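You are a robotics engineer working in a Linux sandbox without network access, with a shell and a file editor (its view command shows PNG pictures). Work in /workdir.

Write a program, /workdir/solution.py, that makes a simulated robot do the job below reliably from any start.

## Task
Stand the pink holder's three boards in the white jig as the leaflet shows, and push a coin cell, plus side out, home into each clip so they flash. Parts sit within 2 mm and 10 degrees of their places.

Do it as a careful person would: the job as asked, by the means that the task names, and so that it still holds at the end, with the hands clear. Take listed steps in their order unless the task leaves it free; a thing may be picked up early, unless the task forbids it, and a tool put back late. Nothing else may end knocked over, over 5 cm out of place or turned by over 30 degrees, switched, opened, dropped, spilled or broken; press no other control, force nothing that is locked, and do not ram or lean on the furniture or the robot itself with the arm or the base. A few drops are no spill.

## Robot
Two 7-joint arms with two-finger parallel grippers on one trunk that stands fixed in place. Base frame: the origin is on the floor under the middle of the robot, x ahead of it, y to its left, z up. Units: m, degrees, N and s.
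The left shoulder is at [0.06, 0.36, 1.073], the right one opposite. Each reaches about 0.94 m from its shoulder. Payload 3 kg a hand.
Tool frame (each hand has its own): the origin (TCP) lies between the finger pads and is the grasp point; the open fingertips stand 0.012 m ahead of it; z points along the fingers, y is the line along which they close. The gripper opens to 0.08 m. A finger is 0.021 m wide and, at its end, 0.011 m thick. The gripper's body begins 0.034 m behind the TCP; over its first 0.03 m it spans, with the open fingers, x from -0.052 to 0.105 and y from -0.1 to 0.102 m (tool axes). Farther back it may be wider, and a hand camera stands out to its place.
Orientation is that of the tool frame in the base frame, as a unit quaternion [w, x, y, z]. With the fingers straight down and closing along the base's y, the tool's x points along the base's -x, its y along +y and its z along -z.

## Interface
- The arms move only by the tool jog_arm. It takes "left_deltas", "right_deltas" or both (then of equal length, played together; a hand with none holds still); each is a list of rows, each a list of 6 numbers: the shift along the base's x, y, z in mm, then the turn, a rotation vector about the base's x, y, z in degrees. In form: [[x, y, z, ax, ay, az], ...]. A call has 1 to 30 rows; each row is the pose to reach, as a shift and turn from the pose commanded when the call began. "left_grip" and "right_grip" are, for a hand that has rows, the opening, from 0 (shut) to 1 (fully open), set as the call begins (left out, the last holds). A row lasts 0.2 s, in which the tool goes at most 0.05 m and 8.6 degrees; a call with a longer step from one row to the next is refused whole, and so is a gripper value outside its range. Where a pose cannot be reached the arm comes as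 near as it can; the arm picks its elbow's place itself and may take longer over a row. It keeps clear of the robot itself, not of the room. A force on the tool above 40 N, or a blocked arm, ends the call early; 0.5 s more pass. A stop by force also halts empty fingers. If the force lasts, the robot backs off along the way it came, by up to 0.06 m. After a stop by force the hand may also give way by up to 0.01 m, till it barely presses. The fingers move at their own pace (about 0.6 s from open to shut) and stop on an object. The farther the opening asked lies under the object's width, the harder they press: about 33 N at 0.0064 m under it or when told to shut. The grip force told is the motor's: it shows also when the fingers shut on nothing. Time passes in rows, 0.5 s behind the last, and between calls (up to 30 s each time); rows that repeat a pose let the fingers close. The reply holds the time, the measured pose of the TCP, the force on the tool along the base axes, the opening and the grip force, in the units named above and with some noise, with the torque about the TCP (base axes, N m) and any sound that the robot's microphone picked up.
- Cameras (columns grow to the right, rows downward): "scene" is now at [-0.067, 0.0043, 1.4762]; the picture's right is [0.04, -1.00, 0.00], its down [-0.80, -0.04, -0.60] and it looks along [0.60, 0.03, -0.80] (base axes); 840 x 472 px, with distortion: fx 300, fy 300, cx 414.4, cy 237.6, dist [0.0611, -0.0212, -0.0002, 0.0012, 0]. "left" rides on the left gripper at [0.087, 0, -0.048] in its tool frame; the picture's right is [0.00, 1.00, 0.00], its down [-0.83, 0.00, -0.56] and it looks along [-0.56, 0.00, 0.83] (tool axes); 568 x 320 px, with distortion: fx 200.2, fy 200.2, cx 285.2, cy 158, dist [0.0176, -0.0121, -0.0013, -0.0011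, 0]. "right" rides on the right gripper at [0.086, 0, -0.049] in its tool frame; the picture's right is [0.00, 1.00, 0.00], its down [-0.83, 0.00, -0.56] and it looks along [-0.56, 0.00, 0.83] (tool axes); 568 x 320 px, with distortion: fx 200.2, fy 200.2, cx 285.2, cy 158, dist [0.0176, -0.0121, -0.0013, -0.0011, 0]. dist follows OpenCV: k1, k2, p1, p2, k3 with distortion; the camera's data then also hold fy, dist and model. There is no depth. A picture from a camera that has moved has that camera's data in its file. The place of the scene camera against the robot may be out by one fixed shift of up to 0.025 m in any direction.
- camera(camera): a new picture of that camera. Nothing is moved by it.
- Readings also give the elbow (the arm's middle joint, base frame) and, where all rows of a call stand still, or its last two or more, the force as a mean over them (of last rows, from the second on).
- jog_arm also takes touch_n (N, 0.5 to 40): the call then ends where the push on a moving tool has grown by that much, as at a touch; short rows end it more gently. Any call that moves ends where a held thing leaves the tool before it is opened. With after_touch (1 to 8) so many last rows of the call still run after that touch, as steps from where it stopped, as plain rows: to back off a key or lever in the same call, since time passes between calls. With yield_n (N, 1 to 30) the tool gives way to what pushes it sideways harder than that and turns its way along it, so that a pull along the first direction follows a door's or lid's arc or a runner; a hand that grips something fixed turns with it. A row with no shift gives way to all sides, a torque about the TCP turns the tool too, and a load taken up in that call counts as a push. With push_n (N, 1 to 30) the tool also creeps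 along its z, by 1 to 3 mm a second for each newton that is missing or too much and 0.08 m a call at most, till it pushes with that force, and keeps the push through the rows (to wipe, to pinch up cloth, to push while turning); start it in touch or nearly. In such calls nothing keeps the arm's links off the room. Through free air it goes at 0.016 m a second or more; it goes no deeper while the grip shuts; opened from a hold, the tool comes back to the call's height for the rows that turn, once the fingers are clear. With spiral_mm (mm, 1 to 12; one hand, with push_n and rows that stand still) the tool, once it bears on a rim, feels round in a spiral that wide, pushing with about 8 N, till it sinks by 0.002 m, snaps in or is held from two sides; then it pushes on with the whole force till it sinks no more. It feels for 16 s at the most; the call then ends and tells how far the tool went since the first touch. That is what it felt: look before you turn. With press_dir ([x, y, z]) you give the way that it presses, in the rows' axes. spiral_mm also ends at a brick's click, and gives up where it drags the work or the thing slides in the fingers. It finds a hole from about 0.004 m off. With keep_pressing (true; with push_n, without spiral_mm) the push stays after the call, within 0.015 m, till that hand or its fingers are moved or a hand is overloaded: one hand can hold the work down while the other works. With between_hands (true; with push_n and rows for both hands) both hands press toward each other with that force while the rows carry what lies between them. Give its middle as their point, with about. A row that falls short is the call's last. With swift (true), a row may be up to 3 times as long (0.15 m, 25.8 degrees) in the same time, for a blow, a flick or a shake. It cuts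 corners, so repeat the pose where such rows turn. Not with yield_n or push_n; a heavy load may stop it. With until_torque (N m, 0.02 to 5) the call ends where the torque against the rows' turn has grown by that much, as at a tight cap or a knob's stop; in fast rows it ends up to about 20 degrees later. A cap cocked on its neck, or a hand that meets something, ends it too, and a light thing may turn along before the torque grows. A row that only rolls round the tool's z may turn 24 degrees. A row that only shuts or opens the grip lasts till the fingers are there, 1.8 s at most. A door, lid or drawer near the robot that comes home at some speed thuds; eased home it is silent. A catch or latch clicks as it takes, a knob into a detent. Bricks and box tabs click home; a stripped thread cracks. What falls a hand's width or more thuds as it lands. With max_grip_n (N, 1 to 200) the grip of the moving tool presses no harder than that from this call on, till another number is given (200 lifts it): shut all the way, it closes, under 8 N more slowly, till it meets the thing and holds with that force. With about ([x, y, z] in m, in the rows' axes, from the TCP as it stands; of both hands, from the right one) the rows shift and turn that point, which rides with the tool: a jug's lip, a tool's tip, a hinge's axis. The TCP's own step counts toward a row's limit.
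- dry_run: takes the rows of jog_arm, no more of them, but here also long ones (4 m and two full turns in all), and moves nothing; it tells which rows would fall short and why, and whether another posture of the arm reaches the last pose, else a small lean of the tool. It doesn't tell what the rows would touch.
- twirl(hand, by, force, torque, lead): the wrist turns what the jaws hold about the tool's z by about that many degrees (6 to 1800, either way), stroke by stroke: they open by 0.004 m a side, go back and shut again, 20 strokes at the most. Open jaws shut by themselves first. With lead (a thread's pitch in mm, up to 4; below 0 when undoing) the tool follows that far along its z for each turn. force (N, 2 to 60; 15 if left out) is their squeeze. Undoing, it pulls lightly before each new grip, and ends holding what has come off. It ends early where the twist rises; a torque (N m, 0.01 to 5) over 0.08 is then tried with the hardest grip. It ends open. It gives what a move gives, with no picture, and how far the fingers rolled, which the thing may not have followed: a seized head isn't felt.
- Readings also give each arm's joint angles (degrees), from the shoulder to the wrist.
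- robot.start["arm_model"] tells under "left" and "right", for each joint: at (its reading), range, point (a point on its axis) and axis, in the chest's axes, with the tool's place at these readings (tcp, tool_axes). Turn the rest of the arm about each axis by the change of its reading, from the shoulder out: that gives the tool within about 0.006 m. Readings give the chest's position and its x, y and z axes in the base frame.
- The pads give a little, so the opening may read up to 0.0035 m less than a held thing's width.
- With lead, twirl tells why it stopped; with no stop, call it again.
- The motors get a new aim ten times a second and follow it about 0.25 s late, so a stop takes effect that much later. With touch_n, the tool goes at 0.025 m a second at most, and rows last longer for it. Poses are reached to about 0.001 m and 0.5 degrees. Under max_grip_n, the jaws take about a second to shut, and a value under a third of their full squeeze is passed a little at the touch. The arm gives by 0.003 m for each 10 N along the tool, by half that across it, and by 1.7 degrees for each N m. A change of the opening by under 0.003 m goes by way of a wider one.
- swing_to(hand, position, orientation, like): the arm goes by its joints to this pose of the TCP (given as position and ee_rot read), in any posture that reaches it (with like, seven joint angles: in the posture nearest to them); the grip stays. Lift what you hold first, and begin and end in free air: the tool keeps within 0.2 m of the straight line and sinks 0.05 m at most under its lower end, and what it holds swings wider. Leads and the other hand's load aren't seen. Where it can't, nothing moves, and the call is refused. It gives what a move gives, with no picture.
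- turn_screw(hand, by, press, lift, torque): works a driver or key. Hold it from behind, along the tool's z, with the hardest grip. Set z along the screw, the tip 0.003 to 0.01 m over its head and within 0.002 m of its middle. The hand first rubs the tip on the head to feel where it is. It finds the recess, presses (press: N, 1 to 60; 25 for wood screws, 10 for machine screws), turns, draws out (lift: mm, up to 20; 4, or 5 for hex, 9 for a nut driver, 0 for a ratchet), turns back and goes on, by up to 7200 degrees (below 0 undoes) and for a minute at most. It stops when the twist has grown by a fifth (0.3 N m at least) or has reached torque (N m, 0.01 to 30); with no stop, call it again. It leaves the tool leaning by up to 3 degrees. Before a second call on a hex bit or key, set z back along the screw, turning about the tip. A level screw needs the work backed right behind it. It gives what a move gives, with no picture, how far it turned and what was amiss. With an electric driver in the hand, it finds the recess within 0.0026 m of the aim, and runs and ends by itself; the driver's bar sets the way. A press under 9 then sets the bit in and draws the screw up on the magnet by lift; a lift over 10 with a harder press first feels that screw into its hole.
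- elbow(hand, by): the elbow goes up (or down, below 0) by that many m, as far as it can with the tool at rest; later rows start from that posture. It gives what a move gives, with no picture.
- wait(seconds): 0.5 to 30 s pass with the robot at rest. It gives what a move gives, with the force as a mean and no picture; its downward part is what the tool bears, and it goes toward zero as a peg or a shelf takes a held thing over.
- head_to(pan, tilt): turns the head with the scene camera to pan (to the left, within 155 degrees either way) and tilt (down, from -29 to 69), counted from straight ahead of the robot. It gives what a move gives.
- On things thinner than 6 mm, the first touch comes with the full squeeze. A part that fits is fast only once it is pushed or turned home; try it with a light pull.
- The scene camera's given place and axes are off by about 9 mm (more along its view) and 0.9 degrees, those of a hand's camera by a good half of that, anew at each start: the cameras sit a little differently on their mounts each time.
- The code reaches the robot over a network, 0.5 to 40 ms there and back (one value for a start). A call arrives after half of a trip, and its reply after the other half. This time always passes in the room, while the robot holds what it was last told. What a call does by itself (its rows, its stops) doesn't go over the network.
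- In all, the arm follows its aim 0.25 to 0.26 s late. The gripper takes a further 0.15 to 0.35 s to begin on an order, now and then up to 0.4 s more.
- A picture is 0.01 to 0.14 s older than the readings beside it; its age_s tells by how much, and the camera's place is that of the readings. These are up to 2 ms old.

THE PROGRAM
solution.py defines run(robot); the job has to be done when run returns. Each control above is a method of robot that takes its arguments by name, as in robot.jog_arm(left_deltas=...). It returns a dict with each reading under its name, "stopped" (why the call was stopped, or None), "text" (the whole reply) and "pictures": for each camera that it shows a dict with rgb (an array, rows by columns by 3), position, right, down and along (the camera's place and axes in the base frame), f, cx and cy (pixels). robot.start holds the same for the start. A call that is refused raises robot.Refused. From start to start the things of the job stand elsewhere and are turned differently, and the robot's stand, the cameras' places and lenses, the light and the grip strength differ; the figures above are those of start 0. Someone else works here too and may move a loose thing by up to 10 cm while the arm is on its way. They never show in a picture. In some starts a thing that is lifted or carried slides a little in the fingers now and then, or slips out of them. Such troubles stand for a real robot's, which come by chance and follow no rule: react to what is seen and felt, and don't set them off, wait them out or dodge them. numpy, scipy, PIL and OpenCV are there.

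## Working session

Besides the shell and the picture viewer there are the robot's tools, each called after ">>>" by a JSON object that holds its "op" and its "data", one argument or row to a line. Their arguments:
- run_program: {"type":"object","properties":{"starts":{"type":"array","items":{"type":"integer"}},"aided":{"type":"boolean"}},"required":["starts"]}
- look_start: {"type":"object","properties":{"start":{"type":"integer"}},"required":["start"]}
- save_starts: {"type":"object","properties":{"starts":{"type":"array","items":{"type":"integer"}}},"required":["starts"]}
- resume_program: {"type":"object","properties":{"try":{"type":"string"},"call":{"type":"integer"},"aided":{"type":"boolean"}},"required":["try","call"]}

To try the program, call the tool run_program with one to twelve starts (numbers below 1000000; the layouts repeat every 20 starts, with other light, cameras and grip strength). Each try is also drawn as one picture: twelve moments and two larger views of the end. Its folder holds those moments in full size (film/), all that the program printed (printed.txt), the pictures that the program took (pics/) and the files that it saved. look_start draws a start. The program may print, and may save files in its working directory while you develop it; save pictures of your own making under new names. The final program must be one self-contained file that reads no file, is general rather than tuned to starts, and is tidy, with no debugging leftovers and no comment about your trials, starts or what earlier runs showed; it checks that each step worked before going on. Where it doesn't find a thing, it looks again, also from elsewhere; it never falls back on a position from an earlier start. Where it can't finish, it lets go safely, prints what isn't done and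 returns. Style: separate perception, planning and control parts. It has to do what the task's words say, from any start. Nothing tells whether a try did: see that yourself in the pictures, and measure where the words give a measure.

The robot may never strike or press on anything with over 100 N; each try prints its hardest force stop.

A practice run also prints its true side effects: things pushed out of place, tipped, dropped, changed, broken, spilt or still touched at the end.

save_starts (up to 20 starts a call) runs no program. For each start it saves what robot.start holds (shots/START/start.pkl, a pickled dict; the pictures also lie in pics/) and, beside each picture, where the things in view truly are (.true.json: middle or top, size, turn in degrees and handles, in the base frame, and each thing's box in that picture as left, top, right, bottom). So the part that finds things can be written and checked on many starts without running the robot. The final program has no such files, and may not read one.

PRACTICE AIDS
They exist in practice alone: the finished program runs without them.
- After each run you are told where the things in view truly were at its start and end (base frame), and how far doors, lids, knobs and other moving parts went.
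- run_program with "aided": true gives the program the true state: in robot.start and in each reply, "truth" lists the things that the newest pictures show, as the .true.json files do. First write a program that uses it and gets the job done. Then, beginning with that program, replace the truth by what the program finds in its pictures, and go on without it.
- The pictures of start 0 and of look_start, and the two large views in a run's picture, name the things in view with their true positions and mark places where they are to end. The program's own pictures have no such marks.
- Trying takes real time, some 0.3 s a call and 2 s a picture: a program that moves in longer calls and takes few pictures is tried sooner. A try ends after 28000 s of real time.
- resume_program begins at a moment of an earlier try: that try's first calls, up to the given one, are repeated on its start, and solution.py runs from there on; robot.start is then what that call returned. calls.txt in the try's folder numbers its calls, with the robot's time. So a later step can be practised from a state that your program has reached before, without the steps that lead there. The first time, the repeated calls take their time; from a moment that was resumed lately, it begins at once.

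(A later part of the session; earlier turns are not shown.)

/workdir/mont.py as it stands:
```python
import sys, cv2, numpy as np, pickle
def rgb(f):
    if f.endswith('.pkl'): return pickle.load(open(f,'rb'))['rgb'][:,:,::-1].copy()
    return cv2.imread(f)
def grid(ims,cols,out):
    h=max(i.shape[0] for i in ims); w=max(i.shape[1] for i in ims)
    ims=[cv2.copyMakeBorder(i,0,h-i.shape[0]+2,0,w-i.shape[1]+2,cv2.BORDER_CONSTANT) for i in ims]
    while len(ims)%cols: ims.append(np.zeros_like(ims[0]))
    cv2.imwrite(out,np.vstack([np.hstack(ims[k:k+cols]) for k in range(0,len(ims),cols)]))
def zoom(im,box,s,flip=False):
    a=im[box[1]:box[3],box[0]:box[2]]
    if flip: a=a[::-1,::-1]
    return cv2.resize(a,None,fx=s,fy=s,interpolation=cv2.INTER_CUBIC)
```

View /workdir/tmp/a.png

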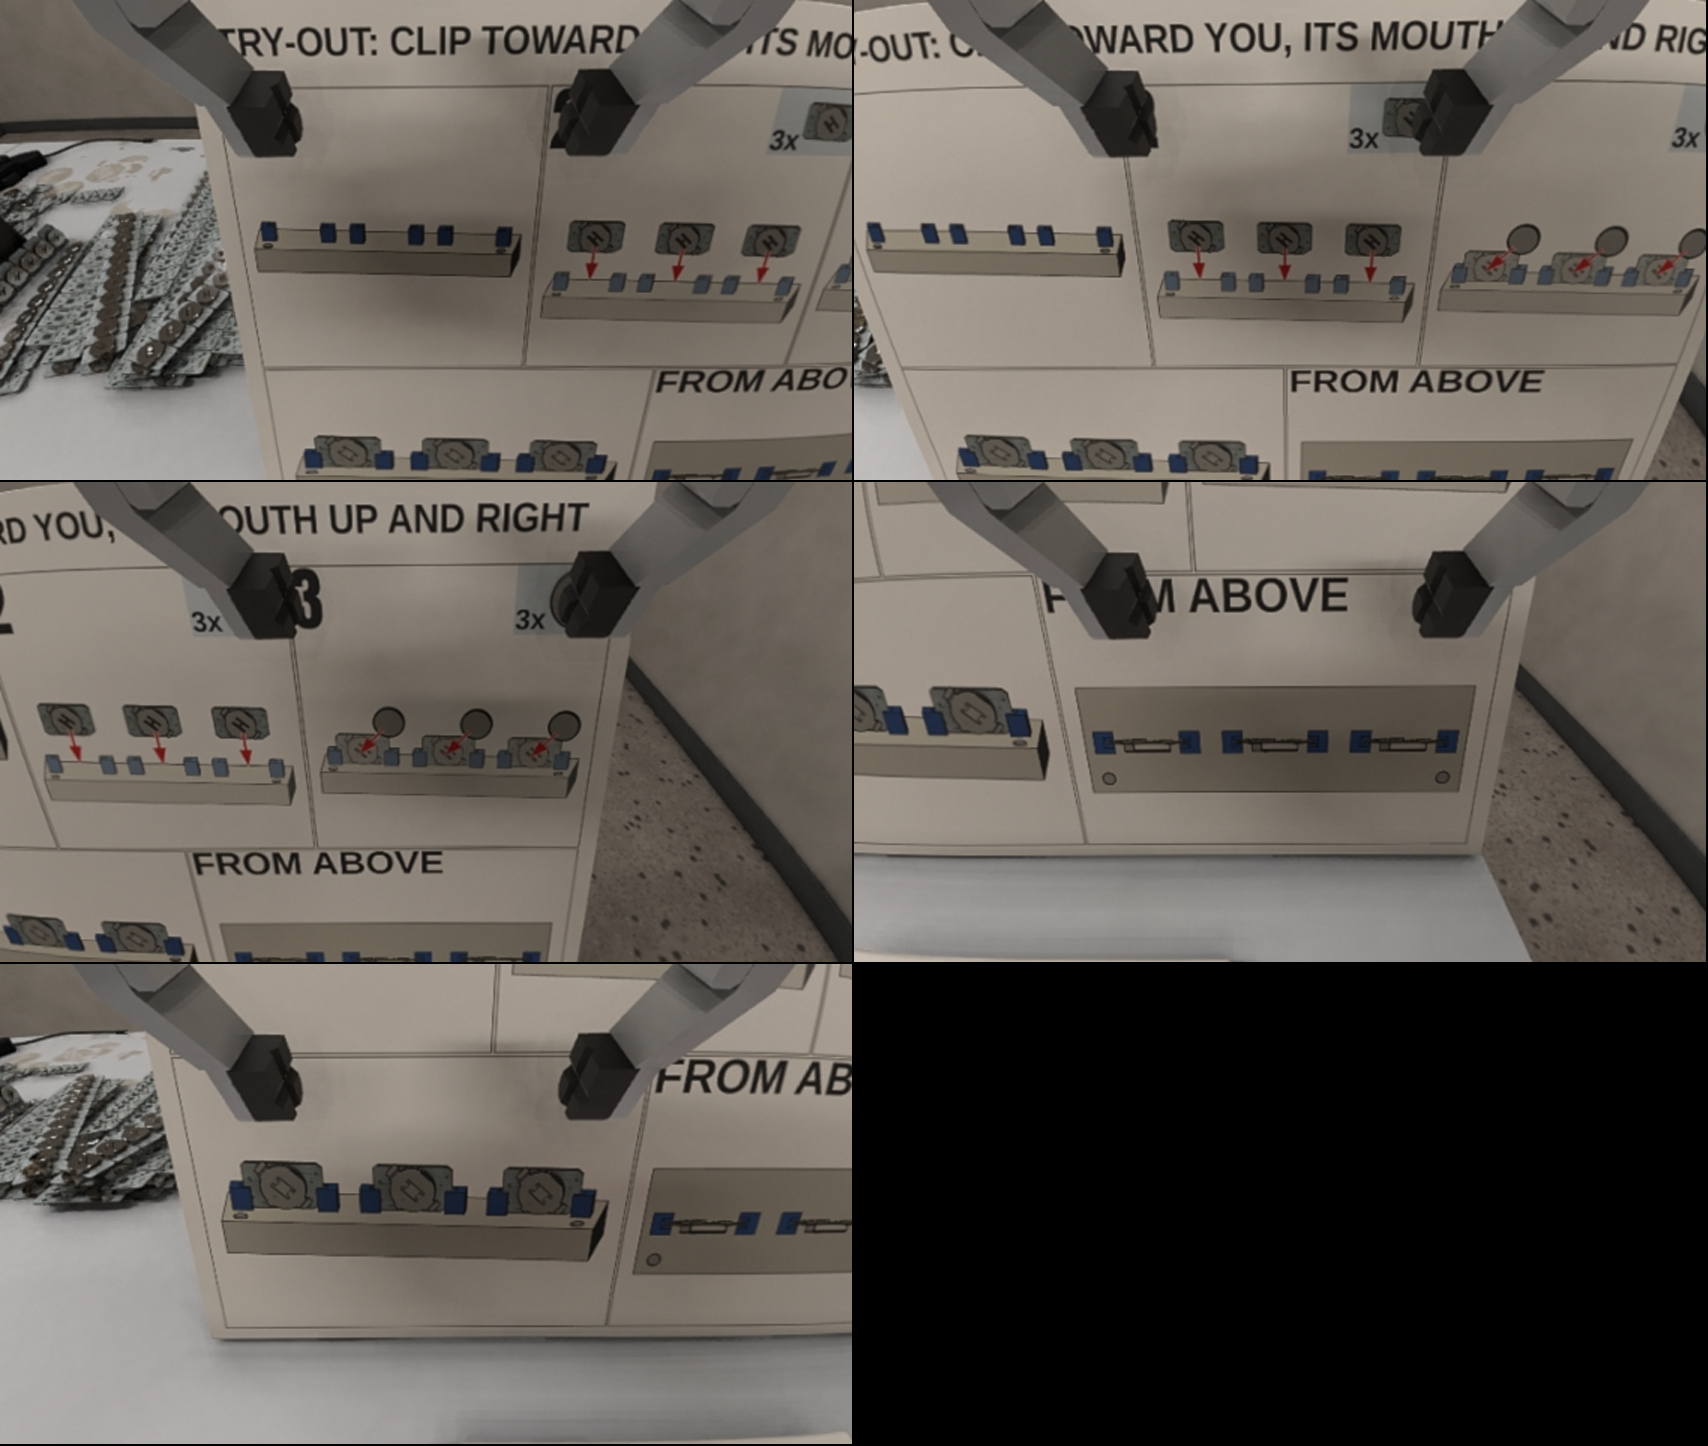

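View /workdir/tmp/b.png

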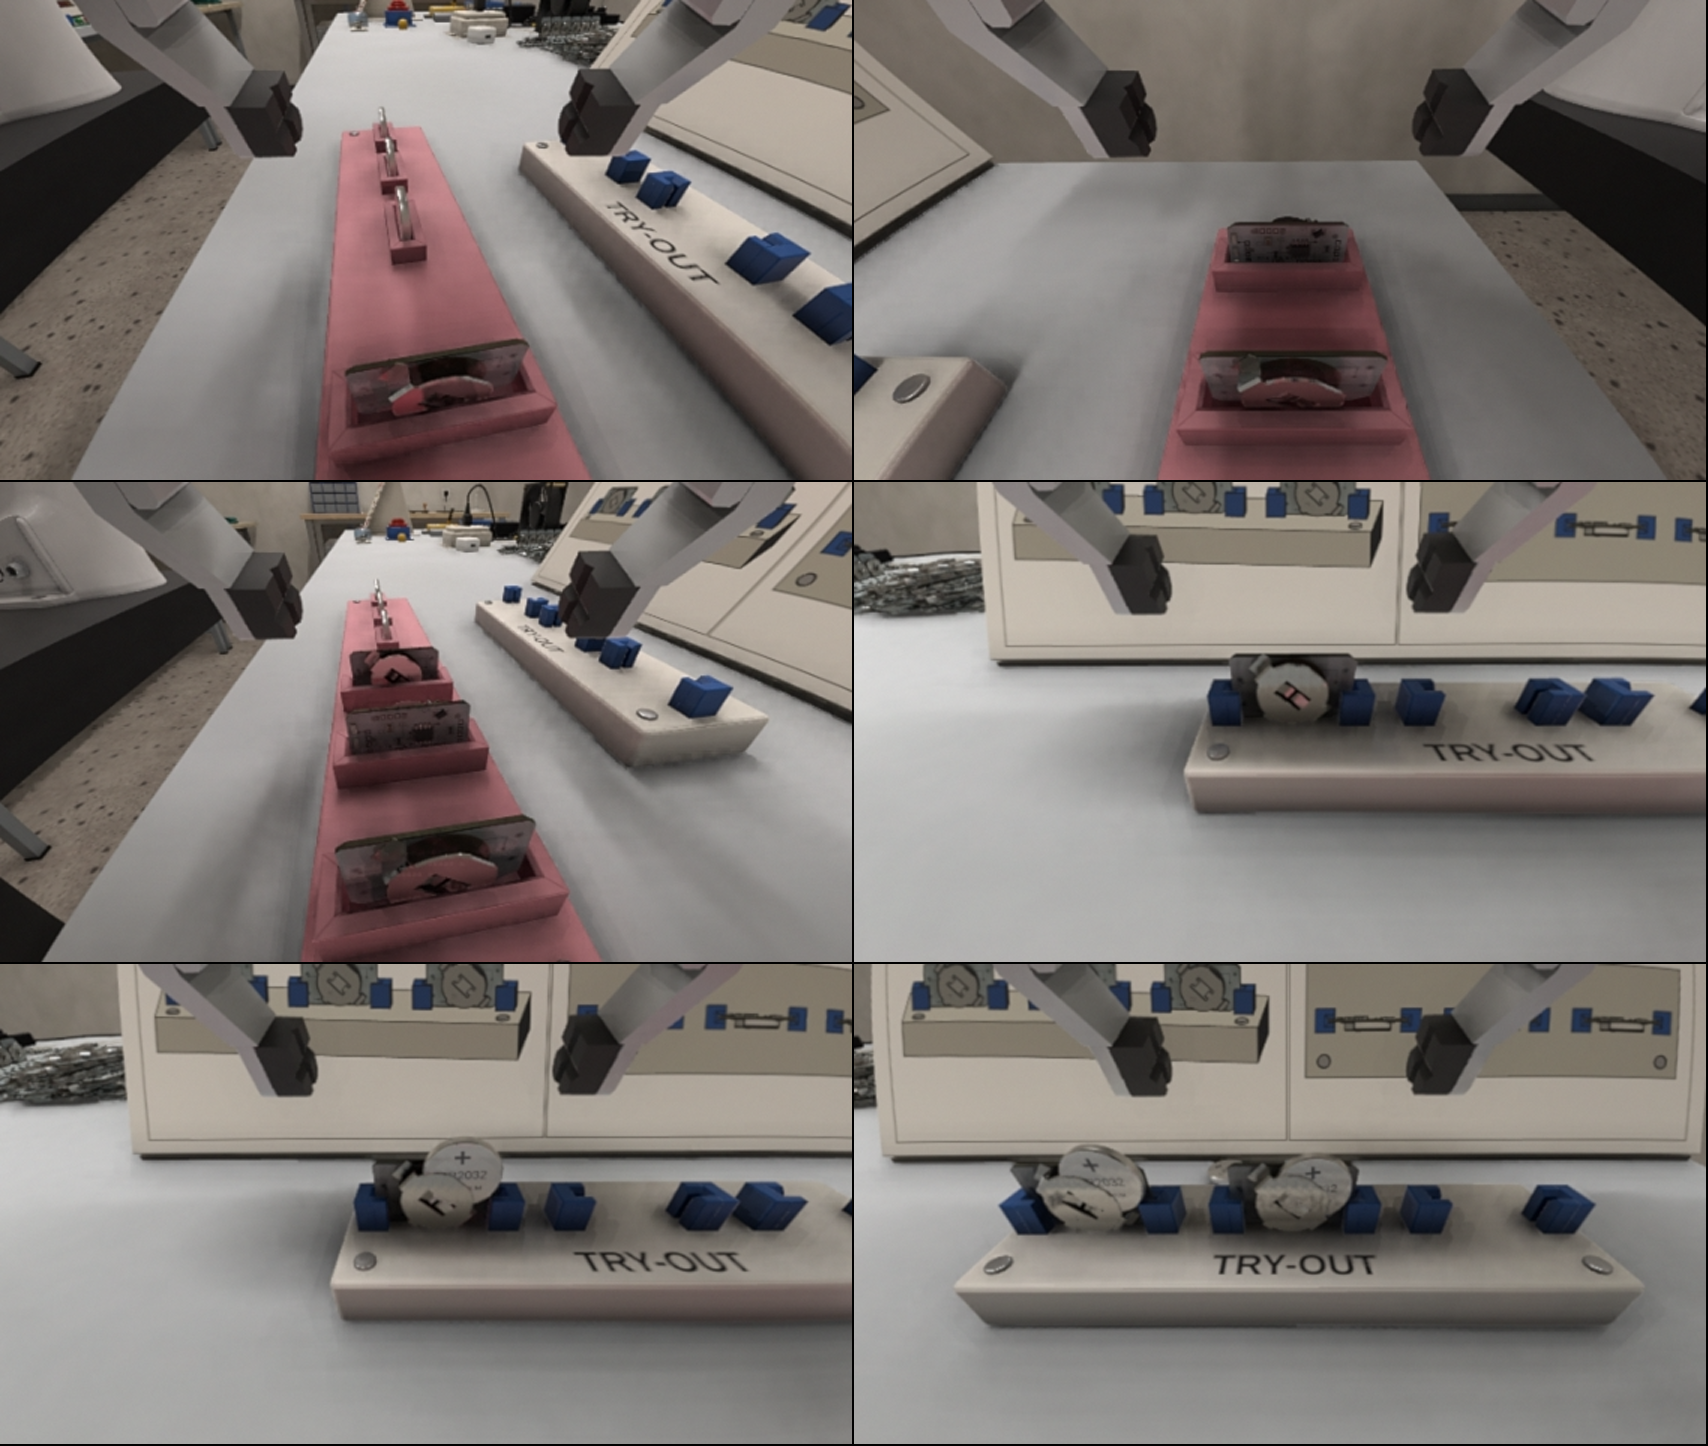

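```bash
cd /workdir; for r in 007 010 011 014; do echo "=== $r"; sed -n '/def run/,$p' runs/${r}_start0/solution.py; cut -c1-170 runs/${r}_start0/printed.txt | head -70; done
```

```text
=== 007
def run(robot):
    A = Arm(robot, 'right')
    R90 = rz(90) @ DOWN
    T = ry(-5); u = np.array([0, -1., 0]); v = T @ [0, 0, 1.]; n = T @ [-1., 0, 0]; R = T @ R90
    C = np.array([504.8, 71.2, 776.3]) + 0.4 * u
    a = np.radians(47); d = u * np.cos(a) + v * np.sin(a); e = -u * np.sin(a) + v * np.cos(a)
    def at(s, off, ee=0.7): return (C + d * s + e * ee + n * (2.05 + off) + v * 17) / 1000
    A.p = at(7, -0.5); A.R = R
    for s in [6, 5, 4, 3, 2, 1]:
        A.move(at(s, -0.5), hold=2); st(A, 's%d' % s)
        if np.linalg.norm(A.force()) > 18 or A.pos()[2] < 0.799: break
    tr(A, 'cell3')
    A.move(at(7, -0.5), hold=2); st(A, 'back')
    A.move(grip=0.12, hold=4); st(A, 'open'); tr(A, 'cell4')
    A.move(A.p + v * 0.015, step=0.005, hold=1); tr(A, 'cell5')
s6 pos [501.   65.4 800.2] d [-0.4 -1.8  2.3] F [-3.1 -6.7  5.7] gap 0.0021 32.8  
s5 pos [501.5  65.4 800.2] d [ 0.1 -2.5  3. ] F [-4.1 -7.5  8.4] gap 0.0021 33.2  
s4 pos [501.5  65.5 800.2] d [ 0.  -3.1  3.7] F [-2.8 -9.4  8.7] gap 0.0021 33.0  
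s3 pos [502.1  66.2 800.2] d [ 0.6 -3.1  4.4] F [ -4.7 -12.   11.2] gap 0.0022 32.5  
s2 pos [502.   66.4 800.2] d [ 0.4 -3.5  5.2] F [ -4.2 -11.9  11.4] gap 0.0022 33.4  
s1 pos [502.   67.4 799.9] d [ 0.3 -3.2  5.6] F [ -5.2 -14.1  13.2] gap 0.0022 33.1  
     flasher board [0.504, 0.072, 0.776] -90.0 92 [0.765, 0.786]
     fresh coin cell [0.503, 0.066, 0.784] -90.0 92 [0.774, 0.795]
back pos [501.2  66.6 800.1] d [-0.1  0.1  1.4] F [-1.5 -3.1  3.4] gap 0.0021 33.1  
open pos [500.8  66.5 800.4] d [-0.5 -0.   1.7] F [ 0.  -0.1  0.2] gap 0.01 0.0  
     flasher board [0.503, 0.071, 0.776] -90.0 95 [0.766, 0.787]
     fresh coin cell [0.501, 0.065, 0.784] -92.0 97 [0.774, 0.794]
     flasher board [0.503, 0.071, 0.776] -90.0 95 [0.766, 0.787]
     fresh coin cell [0.501, 0.065, 0.784] -92.0 97 [0.774, 0.794]
=== 010
def run(robot):
    A = Arm(robot, 'right')
    R90 = rz(90) @ DOWN
    T = ry(-5); u = np.array([0, -1., 0]); v = T @ [0, 0, 1.]; n = T @ [-1., 0, 0]; R = T @ R90
    C = np.array([504.8, 71.2, 776.3]) + 0.4 * u
    a = np.radians(47); d = u * np.cos(a) + v * np.sin(a); e = -u * np.sin(a) + v * np.cos(a)
    def at(s, off, ee=0.7): return (C + d * s + e * ee + n * (2.05 + off) + v * 17) / 1000
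    A.p = at(12, -0.5); A.R = R
    B = np.array([d, e, n])
    def rep(tag): print(tag, 'sen', B @ ((A.pos() - at(0, 0, 0)) * 1000), 'F', B @ np.array(A.last.get('right_mean force', A.force())), [x for x in A.last['text'].split('\n') if not x.startswith(('left', 'right', 'chest', 'head', 'time'))] or '')
    for ee, off in [(0, 0.7), (-0.7, 0.7), (0.7, 1.5), (0, 2.5)]:
        A.move(at(12, 0, ee), hold=1); rep('e %.1f off %.1f start' % (ee, off))
        for s in (9.5, 8, 6.5, 5):
            A.move(at(s, off + (9.5 - s) * 0.2, ee), step=0.001, hold=4); rep('    s%.1f' % s)
        tr(A)
        if B[0] @ (A.pos() - at(0, 0, 0)) * 1000 < 8: break
e 0.0 off 0.7 start sen [12.5  0.3 -0.1] F [ 0.2  0.  -0.4] 
    s9.5 sen [10.   0.3  0.6] F [ 0.2 -0.6 -1.2] 
    s8.0 sen [9.5 0.3 0.7] F [ 2.8 -0.2 -2.6] 
    s6.5 sen [9.2 0.2 0.7] F [ 7.  -0.3 -1.5] 
    s5.0 sen [8.9 0.1 0.6] F [ 9.4  0.6 -1.3] 
     flasher board [0.503, 0.072, 0.776] -90.0 95 [0.765, 0.786]
     fresh coin cell [0.502, 0.065, 0.784] -90.0 96 [0.773, 0.794]
e -0.7 off 0.7 start sen [11.5 -0.4  0.7] F [-2.3  0.5 -0.4] 
    s9.5 sen [10.  -0.3  0.3] F [ 1.4  0.6 -0.4] 
    s8.0 sen [9.3 0.1 0.3] F [ 2.9  0.8 -0.1] 
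    s6.5 sen [9.2 0.1 0.4] F [ 5.   1.1 -1.7] 
    s5.0 sen [8.9 0.3 0.4] F [ 9.3  1.2 -1. ] 
     flasher board [0.503, 0.072, 0.776] -90.0 95 [0.765, 0.786]
     fresh coin cell [0.502, 0.065, 0.784] -90.0 96 [0.773, 0.794]
e 0.7 off 1.5 start sen [12.3  1.   0.2] F [-0.6  0.3 -0.3] 
    s9.5 sen [10.8  0.3  0.5] F [-0.2  0.1 -2.7] 
    s8.0 sen [9.7 0.6 0.7] F [ 2.6  0.1 -2.7] 
    s6.5 sen [9.2 0.1 0.8] F [ 5.8 -0.5 -2.5] 
    s5.0 sen [8.9 0.2 0.8] F [ 9.  -1.2 -1.7] 
     flasher board [0.503, 0.072, 0.776] -90.0 95 [0.765, 0.786]
     fresh coin cell [0.502, 0.065, 0.784] -90.0 96 [0.774, 0.794]
e 0.0 off 2.5 start sen [12.   0.2  0.4] F [ 0.2  1.3 -0.3] 
    s9.5 sen [10.9 -0.3  0.9] F [ 1.8 -0.1 -4.7] 
    s8.0 sen [ 9.9 -0.2  0.8] F [ 3.9 -0.2 -4.6] 
    s6.5 sen [ 9.3 -0.1  0.8] F [ 5.1  0.1 -4.2] 
    s5.0 sen [ 9.3 -0.1  0.8] F [10.1 -0.4 -3.8] 
     flasher board [0.503, 0.072, 0.776] -90.0 95 [0.765, 0.786]
     fresh coin cell [0.502, 0.065, 0.783] -90.0 96 [0.773, 0.794]
=== 011
def run(robot):
    A = Arm(robot, 'right')
    R90 = rz(90) @ DOWN
    T = ry(-5); u = np.array([0, -1., 0]); v = T @ [0, 0, 1.]; n = T @ [-1., 0, 0]; R = T @ R90
    C = np.array([504.8, 71.2, 776.3]) + 0.4 * u
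    a = np.radians(47); d = u * np.cos(a) + v * np.sin(a); e = -u * np.sin(a) + v * np.cos(a)
    def at(s, off, ee=0.7): return (C + d * s + e * ee + n * (2.05 + off) + v * 17) / 1000
    A.p = at(7, -0.5) + v * 0.015; A.R = R
    def pu(s): return (C + d * s + n * (2.05 + 4 + max(0, 10 - s) * 0.15) + v * 22) / 1000
    A.move(pu(16), grip=0.0, hold=4)
    for s in [12, 10, 8, 6, 4, 2, 0, -2, -4, -5, -6, -7, -8]:
        A.move(pu(s), hold=4); st(A, 's%d' % s)
        if np.linalg.norm(A.force()) > 36 or A.pos()[2] < 0.799: break
    tr(A, 'cell3')
    A.move(pu(20), hold=2); st(A, 'back'); tr(A, 'cell4')
s12 pos [496.5  62.4 806.4] d [ 0.4 -0.2 -0. ] F [-0.1  0.1 -0.1] gap 0.0 25.5  
s10 pos [496.8  63.9 805.6] d [ 0.6 -0.1  0.6] F [0.1 0.1 0.1] gap 0.0 25.8  
s8 pos [496.9  64.7 805.5] d [ 0.9 -0.6  2. ] F [-0.6 -1.7  3.5] gap 0.0 25.7  
s6 pos [496.7  66.6 805.2] d [ 0.8 -0.1  3.2] F [-0.3 -3.6  5.5] gap 0.0 25.3  
s4 pos [496.8  67.6 804.9] d [ 1.1 -0.5  4.4] F [-0.8 -5.1  8.3] gap 0.0 25.6  
s2 pos [497.1  68.1 804.8] d [ 1.6 -1.3  5.8] F [-2.  -7.7 13. ] gap 0.0 24.9  
s0 pos [497.3  69.1 804.8] d [ 1.9 -1.7  7.2] F [-2.3 -8.5 15.6] gap 0.0 25.5  
s-2 pos [496.8  70.  804.5] d [ 1.6 -2.2  8.4] F [-2.1 -9.4 17.2] gap 0.0 25.6  
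s-4 pos [496.8  71.3 804.6] d [ 1.8 -2.2 10. ] F [ -2.2 -11.4  21.7] gap 0.0 25.9  
s-5 pos [497.   71.7 804.6] d [ 2.1 -2.5 10.7] F [ -2.7 -11.   22.1] gap 0.0 24.9  
s-6 pos [496.9  72.8 804.7] d [ 2.1 -2.1 11.6] F [ -3.2 -12.3  24.5] gap 0.0 25.8  
s-7 pos [497.2  73.  804.7] d [ 2.4 -2.6 12.3] F [ -3.9 -12.5  26.2] gap 0.0 26.2  
s-8 pos [497.1  73.3 804.4] d [ 2.4 -3.  12.8] F [ -3.1 -14.1  25.6] gap 0.0 25.7  
     flasher board [0.503, 0.072, 0.775] -90.0 94 [0.765, 0.786]
     fresh coin cell [0.502, 0.066, 0.784] -91.0 95 [0.773, 0.794]
back pos [495.   57.6 812.5] d [-0.6  0.4  0.2] F [-0.4 -0.2  0.3] gap 0.0 25.5  
     flasher board [0.503, 0.071, 0.776] -90.0 95 [0.766, 0.787]
     fresh coin cell [0.501, 0.065, 0.784] -92.0 97 [0.774, 0.795]
=== 014
def run(robot):
    A = Arm(robot, 'right')
    R90 = rz(90) @ DOWN
    T = ry(-5); u = np.array([0, -1., 0]); v = T @ [0, 0, 1.]; n = T @ [-1., 0, 0]; R = T @ R90
    a = np.radians(47); d = u * np.cos(a) + v * np.sin(a); e = -u * np.sin(a) + v * np.cos(a)
    B = np.array([d, e, n])
    for ys, mode in [(-41.2, 'slow'), (15, 'push_n'), (71.2, 'fast')]:
        C = np.array([504.8, ys, 776.3]) + 0.4 * u
        def pu(s): return (C + d * (s + 10) + n * (2.05 + 0.12 * max(0, 10 - s)) + u * 9 + v * 12) / 1000
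        def rep(tag): print(tag, 'sen', B @ ((A.pos() - pu(0)) * 1000), 'F', B @ np.array(A.last.get('right_mean force', A.force())), [x for x in A.last['text'].split('\n') if not x.startswith(('left', 'right', 'chest', 'head', 'time'))] or '')
        A.move(pu(14) + [0, 0, 0.02], R, grip=0.0)
        A.move(pu(10), step=0.01, hold=2); rep(mode)
        if mode == 'slow':
            for s in (0, -3, -5, -6, -7):
                A.move(pu(s), step=0.002, hold=10); rep(' p%d' % s)
                if A.last['stopped']: break
        elif mode == 'push_n':
            A.last = robot.jog_arm(right_deltas=[[0] * 6] * 20, push_n=30, press_dir=[float(x) for x in -d], spiral_mm=2); rep('spiral'); A.sync()
        else:
            A.move(pu(-20), step=0.01, hold=2); rep('fast')
        A.move(pu(14), step=0.01); A.move(A.p + v * 0.025); tr(A)
slow sen [10.6 -0.3 -1.6] F [0.7 0.2 0. ] 
 p0 sen [ 8.9  0.9 -2.5] F [25.8  1.4  1.3] 
 p-3 sen [ 8.7  1.1 -2.9] F [32.2  1.6  2. ] 
 p-5 sen [ 8.5  1.1 -2.9] F [37.7  2.5  1.3] 
stopped stopped in row 2 (right hand): the force on the tool passed its limit at 42 N (the readings are from after the stop); the commanded pose is now the measured one
 p-6 sen [ 9.4  1.9 -3.4] F [ 1.6 -0.2 -0.8] ['stops so far: 1, the hardest at 42 N', 'stopped in row 2 (right hand): the force on the tool passed its limit at 42 N (the 
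     flasher board [0.503, 0.071, 0.776] -90.0 95 [0.766, 0.787]
     fresh coin cell [0.502, 0.064, 0.783] -91.0 97 [0.773, 0.793]
     fresh coin cell [0.502, 0.008, 0.783] -90.0 96 [0.773, 0.794]
     flasher board [0.501, -0.043, 0.805] -89.0 94 [0.792, 0.819]
     fresh coin cell [0.5, -0.051, 0.811] -91.0 95 [0.8, 0.822]
push_n sen [ 8.2 -0.3 -1.2] F [ 0.2  0.5 -0.5] ['stops so far: 1, the hardest at 42 N']
spiral sen [ 6.1 -0.7 -3.5] F [7.9 0.4 0.1] ['the right tool went since the first touch: [0.0014, -0.0002, -0.0003]', 'stops so far: 1, the hardest at 42 N']
     fresh coin cell [0.502, 0.064, 0.783] -91.0 97 [0.773, 0.793]
     flasher board [0.503, 0.015, 0.776] -90.0 95 [0.766, 0.787]
     fresh coin cell [0.502, 0.01, 0.781] -91.0 96 [0.77, 0.791]
     flasher board [0.557, 0.008, 0.753] -4.0 0 [0.75, 0.756]
     fresh coin cell [0.563, 0.044, 0.752] -25.0 0 [0.75, 0.753]
fast sen [ 9.8  1.  -0.4] F [6.5 3.3 0.3] ['stops so far: 1, the hardest at 42 N']
stopped stopped in row 3 (right hand): the force on the tool passed its limit at 58 N (the readings are from after the stop); the commanded pose is now the measured one
fast sen [ 8.7  3.1 -3. ] F [6.  1.1 0.6] ['stops so far: 2, the hardest at 58 N', 'stopped in row 3 (right hand): the force on the tool passed its limit at 58 N (the rea
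     flasher board [0.503, 0.071, 0.776] -90.0 95 [0.766, 0.787]
     fresh coin cell [0.501, 0.064, 0.783] -92.0 97 [0.773, 0.793]
     flasher board [0.503, 0.015, 0.776] -90.0 95 [0.766, 0.787]
     fresh coin cell [0.502, 0.01, 0.781] -91.0 96 [0.77, 0.791]
     flasher board [0.557, 0.008, 0.753] -4.0 0 [0.75, 0.756]
     fresh coin cell [0.563, 0.044, 0.752] -25.0 0 [0.75, 0.753]
```

```bash
cd /workdir; for r in 012 015 016; do echo "=== $r"; sed -n '/def run/,$p' runs/${r}_start0/solution.py | tail -n +6; cut -c1-120 runs/${r}_start0/printed.txt | head -60; done; cut -c1-120 runs/013_start0/printed.txt | tail -45
```

```text
=== 012
    C = np.array([504.8, 71.2, 776.3]) / 1000
    for i, (el, dist, off) in enumerate([(47, 0.065, 0.002), (60, 0.06, 0.002), (80, 0.052, 0.002), (47, 0.065, 0.012), (60, 0.06, -0.01)]):
        R = T @ rx(10) @ R90
        a = np.radians(el)
        A.move(C + n * off + dist * (u * np.cos(a) + v * np.sin(a)) - R @ CAM, R, hold=3); st(A, 'v'); tr(A, 'v%d' % i)
v pos [505.5 123.1 793.5] d [ 1.3 -1.1  1.7] F [ 0.2  0.7 -0.3] gap 0.0803 0.2  
     flasher board [0.503, 0.071, 0.776] -90.0 94 [0.766, 0.787]
v pos [505.  138.6 797.8] d [1.1 0.  1.6] F [0.1 0.3 0.2] gap 0.0803 0.1  
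     flasher board [0.503, 0.071, 0.776] -90.0 94 [0.766, 0.787]
v pos [504.  159.1 796.6] d [ 0.1 -0.4  1.2] F [0.  0.4 0. ] gap 0.0803 0.1  
     flasher board [0.503, 0.071, 0.776] -90.0 94 [0.766, 0.787]
v pos [494.1 124.8 791.5] d [-0.2  0.6  0.6] F [-0.5 -0.1  0.4] gap 0.0803 0.1  
     flasher board [0.503, 0.071, 0.776] -90.0 94 [0.766, 0.787]
v pos [515.4 138.2 796.8] d [-0.4 -0.4 -0.4] F [ 0.4  0.3 -0.1] gap 0.0803 0.0  
     flasher board [0.503, 0.071, 0.776] -90.0 94 [0.766, 0.787]
=== 015
    B = np.array([d, e, n])
    for ys in [15]:
        C = np.array([504.8, ys, 776.3]) + 0.4 * u
        def pu(s): return (C + d * (s + 10) + n * (2.05 + 4) + u * 9 + v * 12) / 1000
        def rep(tag): print(tag, 'sen', B @ ((A.pos() - pu(0)) * 1000), 'F', B @ np.array(A.last.get('right_mean force', A.force())), [x for x in A.last['text'].split('\n') if not x.startswith(('left', 'right', 'chest', 'head', 'time', 'stops'))] or '')
        A.move([0.505, ys / 1000, 0.83], grip=1.0)
        A.move([0.52, ys / 1000, 0.83], ry(-20) @ DOWN)
        A.move([0.535, ys / 1000, 0.808], hold=3); tr(A, 'front')
        A.move([0.505, ys / 1000, 0.84])
        A.move(pu(14) + [0, 0, 0.02], R, grip=0.0)
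        A.move(pu(10), step=0.01, hold=2)
        for s in (7, 6, 5, 4, 3, 2, 1, 0, -1, -2):
            A.move(pu(s), step=0.002, hold=2); rep(' p%d' % s)
            if A.last['stopped']: break
        A.move(pu(14), step=0.01); A.move(A.p + v * 0.025); tr(A)
     flasher board [0.503, 0.071, 0.776] -90.0 95 [0.766, 0.787]
     fresh coin cell [0.501, 0.064, 0.783] -92.0 97 [0.773, 0.793]
     flasher board [0.503, 0.015, 0.776] -90.0 95 [0.766, 0.787]
     fresh coin cell [0.502, 0.01, 0.781] -91.0 96 [0.77, 0.791]
     fresh coin cell [0.563, 0.044, 0.752] -25.0 0 [0.75, 0.753]
 p7 sen [ 7.3  0.  -0.5] F [-0.4 -0.2  0.1] 
 p6 sen [ 6.5  0.4 -0.7] F [ 1.6  0.3 -0.1] 
 p5 sen [ 6.2  0.6 -0.7] F [3.3 0.6 0.2] 
 p4 sen [ 5.9  0.6 -0.6] F [ 5.9  1.4 -0. ] 
 p3 sen [ 5.8  0.8 -0.8] F [8.1 0.5 0.7] 
 p2 sen [ 5.7  0.7 -1.1] F [10.3  1.1  1.1] 
 p1 sen [ 5.6  0.9 -1.6] F [12.7  0.   1.1] 
 p0 sen [ 5.5  0.9 -2.1] F [16.3  0.   1.2] 
 p-1 sen [ 5.4  0.7 -2.5] F [18.8  1.1  2.1] 
 p-2 sen [ 5.4  0.8 -2.5] F [20.   0.2  0.6] 
     flasher board [0.503, 0.071, 0.776] -90.0 95 [0.766, 0.787]
     fresh coin cell [0.501, 0.064, 0.783] -92.0 97 [0.773, 0.793]
     flasher board [0.503, 0.016, 0.776] -91.0 93 [0.766, 0.787]
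     fresh coin cell [0.502, 0.01, 0.781] -91.0 93 [0.77, 0.791]
     flasher board [0.557, 0.008, 0.753] -4.0 0 [0.75, 0.756]
     fresh coin cell [0.563, 0.044, 0.752] -25.0 0 [0.75, 0.753]
=== 016
    B = np.array([d, e, n])
    for ys, order in [(71.2, 'hne'), (15, 'hen')]:
        C = np.array([504.8, ys, 776.3]) + 0.4 * u
        def pu(s): return (C + d * (s + 10) + n * (2.05 + 4) + u * 9 + v * 12) / 1000
        def rep(tag): print(tag, 'sen', B @ ((A.pos() - pu(0)) * 1000), 'F', B @ np.array(A.last.get('right_mean force', A.force())), [x for x in A.last['text'].split('\n') if not x.startswith(('left', 'right', 'chest', 'head', 'time', 'stops'))] or '')
        A.move(pu(14) + [0, 0, 0.02], R, grip=0.0)
        A.move(pu(11), step=0.01, hold=2)
        for mode in order:
            for k in range(3):
                s = B[0] @ (A.pos() - pu(0)) * 1000
                s0 = s - (5 if abs(A.force()).max() > 3 else 6)
                A.move(pu(s0), step=0.002, hold=2); rep(mode + ' load')
                if mode == 'h':
                    A.last = robot.wait(seconds=8); rep('   held')
                    if k == 1: break
                    continue
                w = n if mode == 'n' else e
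                for sg in (1, -1):
                    A.move(pu(s0) + sg * w * 0.003, step=0.001, hold=2); rep('   %+d' % sg)
        A.move(pu(14), step=0.01); A.move(A.p + v * 0.025); tr(A)
h load sen [ 9.4  0.3 -1.7] F [14.2  0.9  1.4] 
   held sen [ 9.3  0.4 -1.9] F [13.8  0.9  0.9] 
h load sen [ 9.2  0.4 -1.7] F [14.5  0.5  0.2] 
   held sen [ 9.1  0.6 -1.6] F [14.1  0.6  0.6] 
n load sen [ 9.1  0.6 -1.6] F [13.8  0.8  0.7] 
   +1 sen [ 8.9  0.7 -0.2] F [14.2  0.5 -3. ] 
   -1 sen [ 9.   1.2 -4. ] F [15.8  0.5  3. ] 
n load sen [ 9.   1.  -2.1] F [15.   1.1 -0.4] 
   +1 sen [ 8.9  0.8 -0. ] F [13.6  0.4 -3.1] 
   -1 sen [ 8.9  1.5 -4. ] F [15.8  0.2  3.2] 
n load sen [ 9.  1. -2.] F [15.2  1.6 -0.6] 
   +1 sen [8.8 1.1 0.1] F [13.7  0.6 -3.4] 
   -1 sen [ 8.8  1.3 -3.8] F [17.5  1.4  3.4] 
e load sen [ 9.   1.3 -2.3] F [15.9  1.3 -0.5] 
   +1 sen [ 8.8  2.1 -1.8] F [16.5 -2.6  0.4] 
   -1 sen [ 8.8  1.  -1.7] F [14.2  6.   0.3] 
e load sen [ 8.7  1.2 -1.7] F [14.   2.7  0.4] 
   +1 sen [ 8.7  2.  -1.7] F [16.  -2.8  0.9] 
   -1 sen [ 8.6  1.  -1.6] F [16.5  5.   0.3] 
e load sen [ 8.5  1.3 -1.6] F [16.1  1.4  0.6] 
   +1 sen [ 8.7  2.  -1.7] F [16.4 -2.4  1. ] 
   -1 sen [ 8.6  1.  -1.4] F [15.6  5.6  0.5] 
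     flasher board [0.503, 0.071, 0.776] -90.0 95 [0.766, 0.787]
     fresh coin cell [0.502, 0.065, 0.783] -91.0 96 [0.772, 0.794]
     flasher board [0.503, 0.016, 0.776] -90.0 95 [0.766, 0.787]
     fresh coin cell [0.502, 0.008, 0.783] -90.0 96 [0.773, 0.794]
     flasher board [0.503, -0.041, 0.776] -90.0 95 [0.766, 0.787]
     fresh coin cell [0.501, -0.048, 0.783] -91.0 97 [0.773, 0.793]
h load sen [ 9.3  0.7 -1.6] F [13.3  0.2  1.8] 
   held sen [ 9.1  1.  -1.7] F [13.   0.9  0.7] 
h load sen [ 9.1  1.1 -1.8] F [15.1  1.3  0.9] 
   held sen [ 9.   1.4 -2. ] F [15.4  1.1  0.8] 
e load sen [ 9.   1.4 -2. ] F [15.1  1.3  0.6] 
   +1 sen [ 9.1  2.  -2.1] F [13.9 -1.7  0.8] 
   -1 sen [ 9.2  0.9 -2.2] F [14.7  6.5  1.3] 
e load sen [ 9.1  1.3 -2.1] F [13.5  2.2  0.4] 
   +1 sen [ 9.   2.  -1.7] F [13.7 -1.8  0.6] 
   -1 sen [ 9.   0.9 -2.1] F [13.9  6.5  1.7] 
e load sen [ 9.   1.2 -2.3] F [14.1  2.4  1.3] 
   +1 sen [ 9.   2.  -1.5] F [13.8 -2.   0.9] 
   -1 sen [ 9.1  0.8 -2.1] F [14.2  6.4  1.4] 
n load sen [ 9.   1.1 -2.3] F [14.1  2.2  1.5] 
   +1 sen [8.8 1.  0.6] F [12.2  1.8 -1.6] 
   -1 sen [ 8.9  1.  -3.9] F [14.8  2.5  3.4] 
n load sen [ 8.6  1.  -2.6] F [15.3  1.5 -1. ] 
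   +1 sen [8.7 0.9 0.2] F [16.   1.4 -1.8] 
   -1 sen [ 8.7  1.  -3.5] F [15.1  2.5  3.3] 
n load sen [ 8.6  1.1 -2.7] F [16.6  1.6 -0.1] 
   +1 sen [8.5 0.7 0.1] F [16.2  1.6 -1.7] 
   -1 sen [ 8.6  1.  -3.9] F [16.7  2.   3.7] 
     flasher board [0.503, 0.071, 0.776] -90.0 95 [0.766, 0.787]
     fresh coin cell [0.502, 0.065, 0.783] -91.0 96 [0.772, 0.794]
     flasher board [0.503, 0.015, 0.776] -90.0 93 [0.766, 0.787]
     fresh coin cell [0.502, 0.008, 0.783] -91.0 94 [0.773, 0.794]
     flasher board [0.503, -0.041, 0.776] -90.0 95 [0.766, 0.787]
     fresh coin cell [0.501, -0.048, 0.783] -91.0 97 [0.773, 0.793]
in pos [503.9  71.1 788.2] d [-0.1 -0.1  0.2] F [-0.1 -0.1  0.4] gap 0.0052 33.2  
press pos [504.   71.4 788.1] d [0.  0.2 7.1] F [-5.  -4.5 15.3] gap 0.0052 33.2  
in pos [503.9  15.3 788. ] d [-0.1  0.3  0. ] F [-0.2 -0.4  0.8] gap 0.0053 32.7  
press pos [504.   15.4 787.8] d [0.  0.4 6.8] F [-5.2 -4.7 15.5] gap 0.0053 33.7  
in pos [503.8 -41.3 788.6] d [-0.2 -0.1  0.6] F [-0.5 -0.4  1.8] gap 0.0052 32.8  
press pos [503.9 -41.  788.4] d [-0.1  0.2  7.4] F [-5.3 -3.6 16.5] gap 0.0052 33.3  
     flasher board [0.503, 0.071, 0.776] -90.0 95 [0.766, 0.787]
     flasher board [0.503, 0.015, 0.776] -90.0 95 [0.766, 0.787]
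     flasher board [0.503, -0.041, 0.776] -90.0 95 [0.766, 0.787]
at10 sen [10.8  0.1  0.2] F [1.3 1.3 0.4] 
 s8 sen [10.2  0.2  0. ] F [5.8 1.7 0.7] 
 s6 sen [10.   0.2 -0.2] F [9.6 1.6 1.7] 
 s4 sen [ 9.7  0.4 -0.6] F [14.6  1.4  2.1] 
 p6 sen [13.3  3.   3.3] F [6.8 1.5 0.6] 
 p2 sen [11.7  4.5  2. ] F [11.1  2.8  0.5] 
 p-2 sen [10.2  6.1  1.8] F [18.6  4.6  0.4] 
 p-6 sen [8.8 6.9 0.9] F [26.1  6.6  1.3] 
     flasher board [0.503, 0.071, 0.776] -90.0 95 [0.766, 0.787]
     fresh coin cell [0.501, 0.064, 0.783] -92.0 97 [0.773, 0.793]
     flasher board [0.503, 0.015, 0.776] -90.0 95 [0.766, 0.787]
     flasher board [0.503, -0.041, 0.776] -90.0 95 [0.766, 0.787]
at10 sen [10.5  0.1 -0.1] F [1.6 0.5 0.1] 
 s8 sen [10.1  0.2 -0.1] F [5.6 1.5 1.1] 
 s6 sen [ 9.6  0.1 -0.3] F [10.1  1.3  1.9] 
 s4 sen [ 9.2  0.7 -0.8] F [15.3  0.7  3.1] 
 p6 sen [12.6  3.2  3.5] F [4.  1.5 0.2] 
 p2 sen [10.6  4.9  2.7] F [9.8 3.7 1.1] 
 p-2 sen [9.2 5.8 2.7] F [14.7  5.   1.3] 
 p-6 sen [7.5 7.8 1.9] F [21.8  8.   1.8] 
     fresh coin cell [0.501, 0.064, 0.783] -92.0 97 [0.773, 0.793]
     flasher board [0.503, 0.015, 0.776] -90.0 95 [0.766, 0.787]
     fresh coin cell [0.502, 0.008, 0.783] -91.0 96 [0.773, 0.793]
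     flasher board [0.503, -0.041, 0.776] -90.0 95 [0.766, 0.787]
at10 sen [10.5  0.2 -0. ] F [ 0.7 -0.1  0.1] 
 s8 sen [ 9.9  0.1 -0.1] F [6.3 0.8 1.9] 
 s6 sen [ 9.7  0.2 -0.2] F [10.2  0.8  2.8] 
 s4 sen [ 9.5  0.3 -0.4] F [13.6  1.2  3.8] 
 p6 sen [12.7  3.3  3.6] F [5.2 1.8 0.4] 
 p2 sen [11.2  4.4  2.3] F [11.   4.   1.6] 
 p-2 sen [9.8 5.7 2.5] F [18.2  6.6  2.6] 
 p-6 sen [8.  6.8 2. ] F [23.4  7.3  2.1] 
     fresh coin cell [0.501, 0.064, 0.783] -92.0 97 [0.773, 0.793]
     fresh coin cell [0.502, 0.008, 0.783] -91.0 97 [0.773, 0.793]
     flasher board [0.503, -0.041, 0.776] -90.0 95 [0.766, 0.787]
     fresh coin cell [0.501, -0.048, 0.783] -91.0 97 [0.773, 0.793]
```

```bash
cd /workdir; for r in 008 009; do echo "=== $r"; sed -n '/def run/,$p' runs/${r}_start0/solution.py | tail -n +6; cut -c1-120 runs/${r}_start0/printed.txt | head -60; done; python3 -c "
from mont import *
grid([zoom(rgb('runs/012_start0/v%d.pkl'%i),(184,80,384,260),4,True) for i in range(4)],2,'tmp/a.png')"
```

```text
=== 008
    a = np.radians(47); d = u * np.cos(a) + v * np.sin(a); e = -u * np.sin(a) + v * np.cos(a)
    def at(s, off, ee=0.7): return (C + d * s + e * ee + n * (2.05 + off) + v * 17) / 1000
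    A.p = at(7, -0.5) + v * 0.015; A.R = R
    def pu(s): return (C + d * (s + 10) + n * 2.05 + u * 9 + v * 12) / 1000
    A.move(pu(16), grip=0.0, hold=4)
    for s in [12, 10, 8, 6, 4, 2, 0, -2, -4, -6, -8]:
        A.move(pu(s), hold=2); st(A, 's%d' % s)
        if np.linalg.norm(A.force()) > 30 or A.pos()[2] < 0.799: break
    tr(A, 'cell3')
    A.move(pu(20), hold=2); st(A, 'back'); tr(A, 'cell4')
    A.move([0.505, 0.071, 0.83], grip=1.0)
    A.move([0.52, 0.071, 0.83], ry(-20) @ DOWN)
    A.move([0.535, 0.071, 0.808], hold=3); tr(A, 'front')
s12 pos [500.4  46.4 804.9] d [ 0.1 -0.4  0.8] F [ 0.   0.  -0.1] gap 0.0 25.3  
s10 pos [500.6  48.  803.3] d [ 0.2 -0.2  0.7] F [ 0.  -0.6  0.3] gap 0.0 25.4  
s8 pos [501.   48.5 803. ] d [ 0.4 -1.   1.8] F [-0.9 -4.8  4.3] gap 0.0 25.9  
s6 pos [501.9  48.8 802.9] d [ 1.2 -2.1  3.2] F [-1.  -6.7  6.8] gap 0.0 25.9  
s4 pos [502.3  49.3 803.1] d [ 1.5 -3.   4.8] F [ -1.5 -11.4   9.9] gap 0.0 25.1  
s2 pos [502.7  49.2 802.9] d [ 1.8 -4.4  6.1] F [ -2.5 -13.5  14.2] gap 0.0 25.6  
s0 pos [503.3  49.4 802.7] d [ 2.2 -5.6  7.3] F [ -3.6 -18.4  17.6] gap 0.0 25.1  
s-2 pos [503.4  49.5 802.7] d [ 2.2 -6.8  8.8] F [ -5.  -21.9  22.2] gap 0.0 25.2  
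     flasher board [0.504, 0.072, 0.776] -90.0 89 [0.765, 0.786]
back pos [499.1  41.6 810.1] d [-0.7  0.3  0.2] F [-0.3  0.   0.1] gap 0.0 25.0  
     flasher board [0.503, 0.071, 0.776] -90.0 95 [0.766, 0.787]
     fresh coin cell [0.501, 0.065, 0.784] -91.0 97 [0.774, 0.795]
     flasher board [0.503, 0.071, 0.776] -90.0 95 [0.766, 0.787]
     fresh coin cell [0.501, 0.065, 0.784] -91.0 97 [0.774, 0.795]
=== 009
    a = np.radians(47); d = u * np.cos(a) + v * np.sin(a); e = -u * np.sin(a) + v * np.cos(a)
    def at(s, off, ee=0.7): return (C + d * s + e * ee + n * (2.05 + off) + v * 17) / 1000
    A.p = at(12, -0.5); A.R = R
    B = np.array([d, e, n])
    def rep(tag): print(tag, 'sen', B @ ((A.pos() - at(0, 0, 0)) * 1000), 'F', B @ np.array(A.last.get('right_mean force', A.force())))
    for ee, off in [(4, -0.5), (2.5, -0.5), (1, -0.5), (0, -0.5), (-1, -0.5), (-2, -0.5), (-3.5, -0.5), (0, 0.5), (0, -2)]:
        A.move(at(15, off, ee), hold=1); rep('e %.1f off %.1f start' % (ee, off))
        for s in (11, 9.5, 8):
            A.move(at(s, off, ee), step=0.001, hold=2); rep('    s%.1f' % s)
            if np.linalg.norm(A.force()) > 3.5: break
        A.move(at(15, off, ee))
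e 4.0 off -0.5 start sen [15.2  4.  -0.4] F [ 0.2  0.  -0.4]
    s11.0 sen [11.1  4.4  0.2] F [ 0.1 -0.1 -0.2]
    s9.5 sen [9.4 4.1 0.2] F [ 1.2 -0.4 -0.1]
    s8.0 sen [ 9.   4.  -0.2] F [ 4.2 -0.6  1.9]
e 2.5 off -0.5 start sen [15.7  2.6 -0.6] F [-0.2 -0.6  0.9]
    s11.0 sen [11.5  2.3 -0.3] F [0.2 0.1 0.2]
    s9.5 sen [10.   2.5 -0. ] F [0.3 0.4 0.1]
    s8.0 sen [9.4 2.6 0. ] F [ 2.8 -0.4  0.2]
e 1.0 off -0.5 start sen [15.8  1.6 -0.4] F [-1.  -0.3 -0.4]
    s11.0 sen [11.5  1.4 -0.1] F [-0.   0.1 -0.1]
    s9.5 sen [ 9.9  1.5 -0. ] F [0.5 0.3 0.1]
    s8.0 sen [ 9.6  1.5 -0.1] F [3.6 1.  1.6]
e 0.0 off -0.5 start sen [15.2  0.5 -0.9] F [-0.3 -0.1  0.3]
    s11.0 sen [11.1 -0.3 -0.2] F [ 0.1  0.  -0.1]
    s9.5 sen [ 9.9 -0.4 -0.3] F [1.6 0.2 2.4]
    s8.0 sen [ 9.4 -0.4 -0.3] F [3.1 0.  1.2]
e -1.0 off -0.5 start sen [15.4 -1.2 -1. ] F [1.3 0.2 1.2]
    s11.0 sen [11.9 -0.8 -0.2] F [1.2 0.6 0. ]
    s9.5 sen [10.1 -0.8 -0.5] F [2.1 1.6 1.6]
    s8.0 sen [ 9.5 -0.8 -0.5] F [4.8 2.  1.6]
e -2.0 off -0.5 start sen [15.5 -2.7 -0.9] F [0.  0.5 0.5]
    s11.0 sen [12.2 -1.2 -0.9] F [3.6 2.  2. ]
e -3.5 off -0.5 start sen [15.3 -3.  -0.7] F [1.7 1.7 0.6]
    s11.0 sen [12.9 -2.  -0.8] F [3.8 2.8 0.7]
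e 0.0 off 0.5 start sen [15.3  0.3  0.4] F [-0.8 -0.1 -0.2]
    s11.0 sen [11.1 -0.5  0.2] F [-0.1  0.3 -0.7]
    s9.5 sen [ 9.8 -0.1  0.1] F [ 0.4  0.7 -0.7]
    s8.0 sen [9.4 0.  0.2] F [2.8 0.2 0. ]
e 0.0 off -2.0 start sen [15.4  0.  -1.1] F [1.1 0.6 3.7]
    s11.0 sen [11.4 -0.3 -1.3] F [2.8 0.8 3.9]
```

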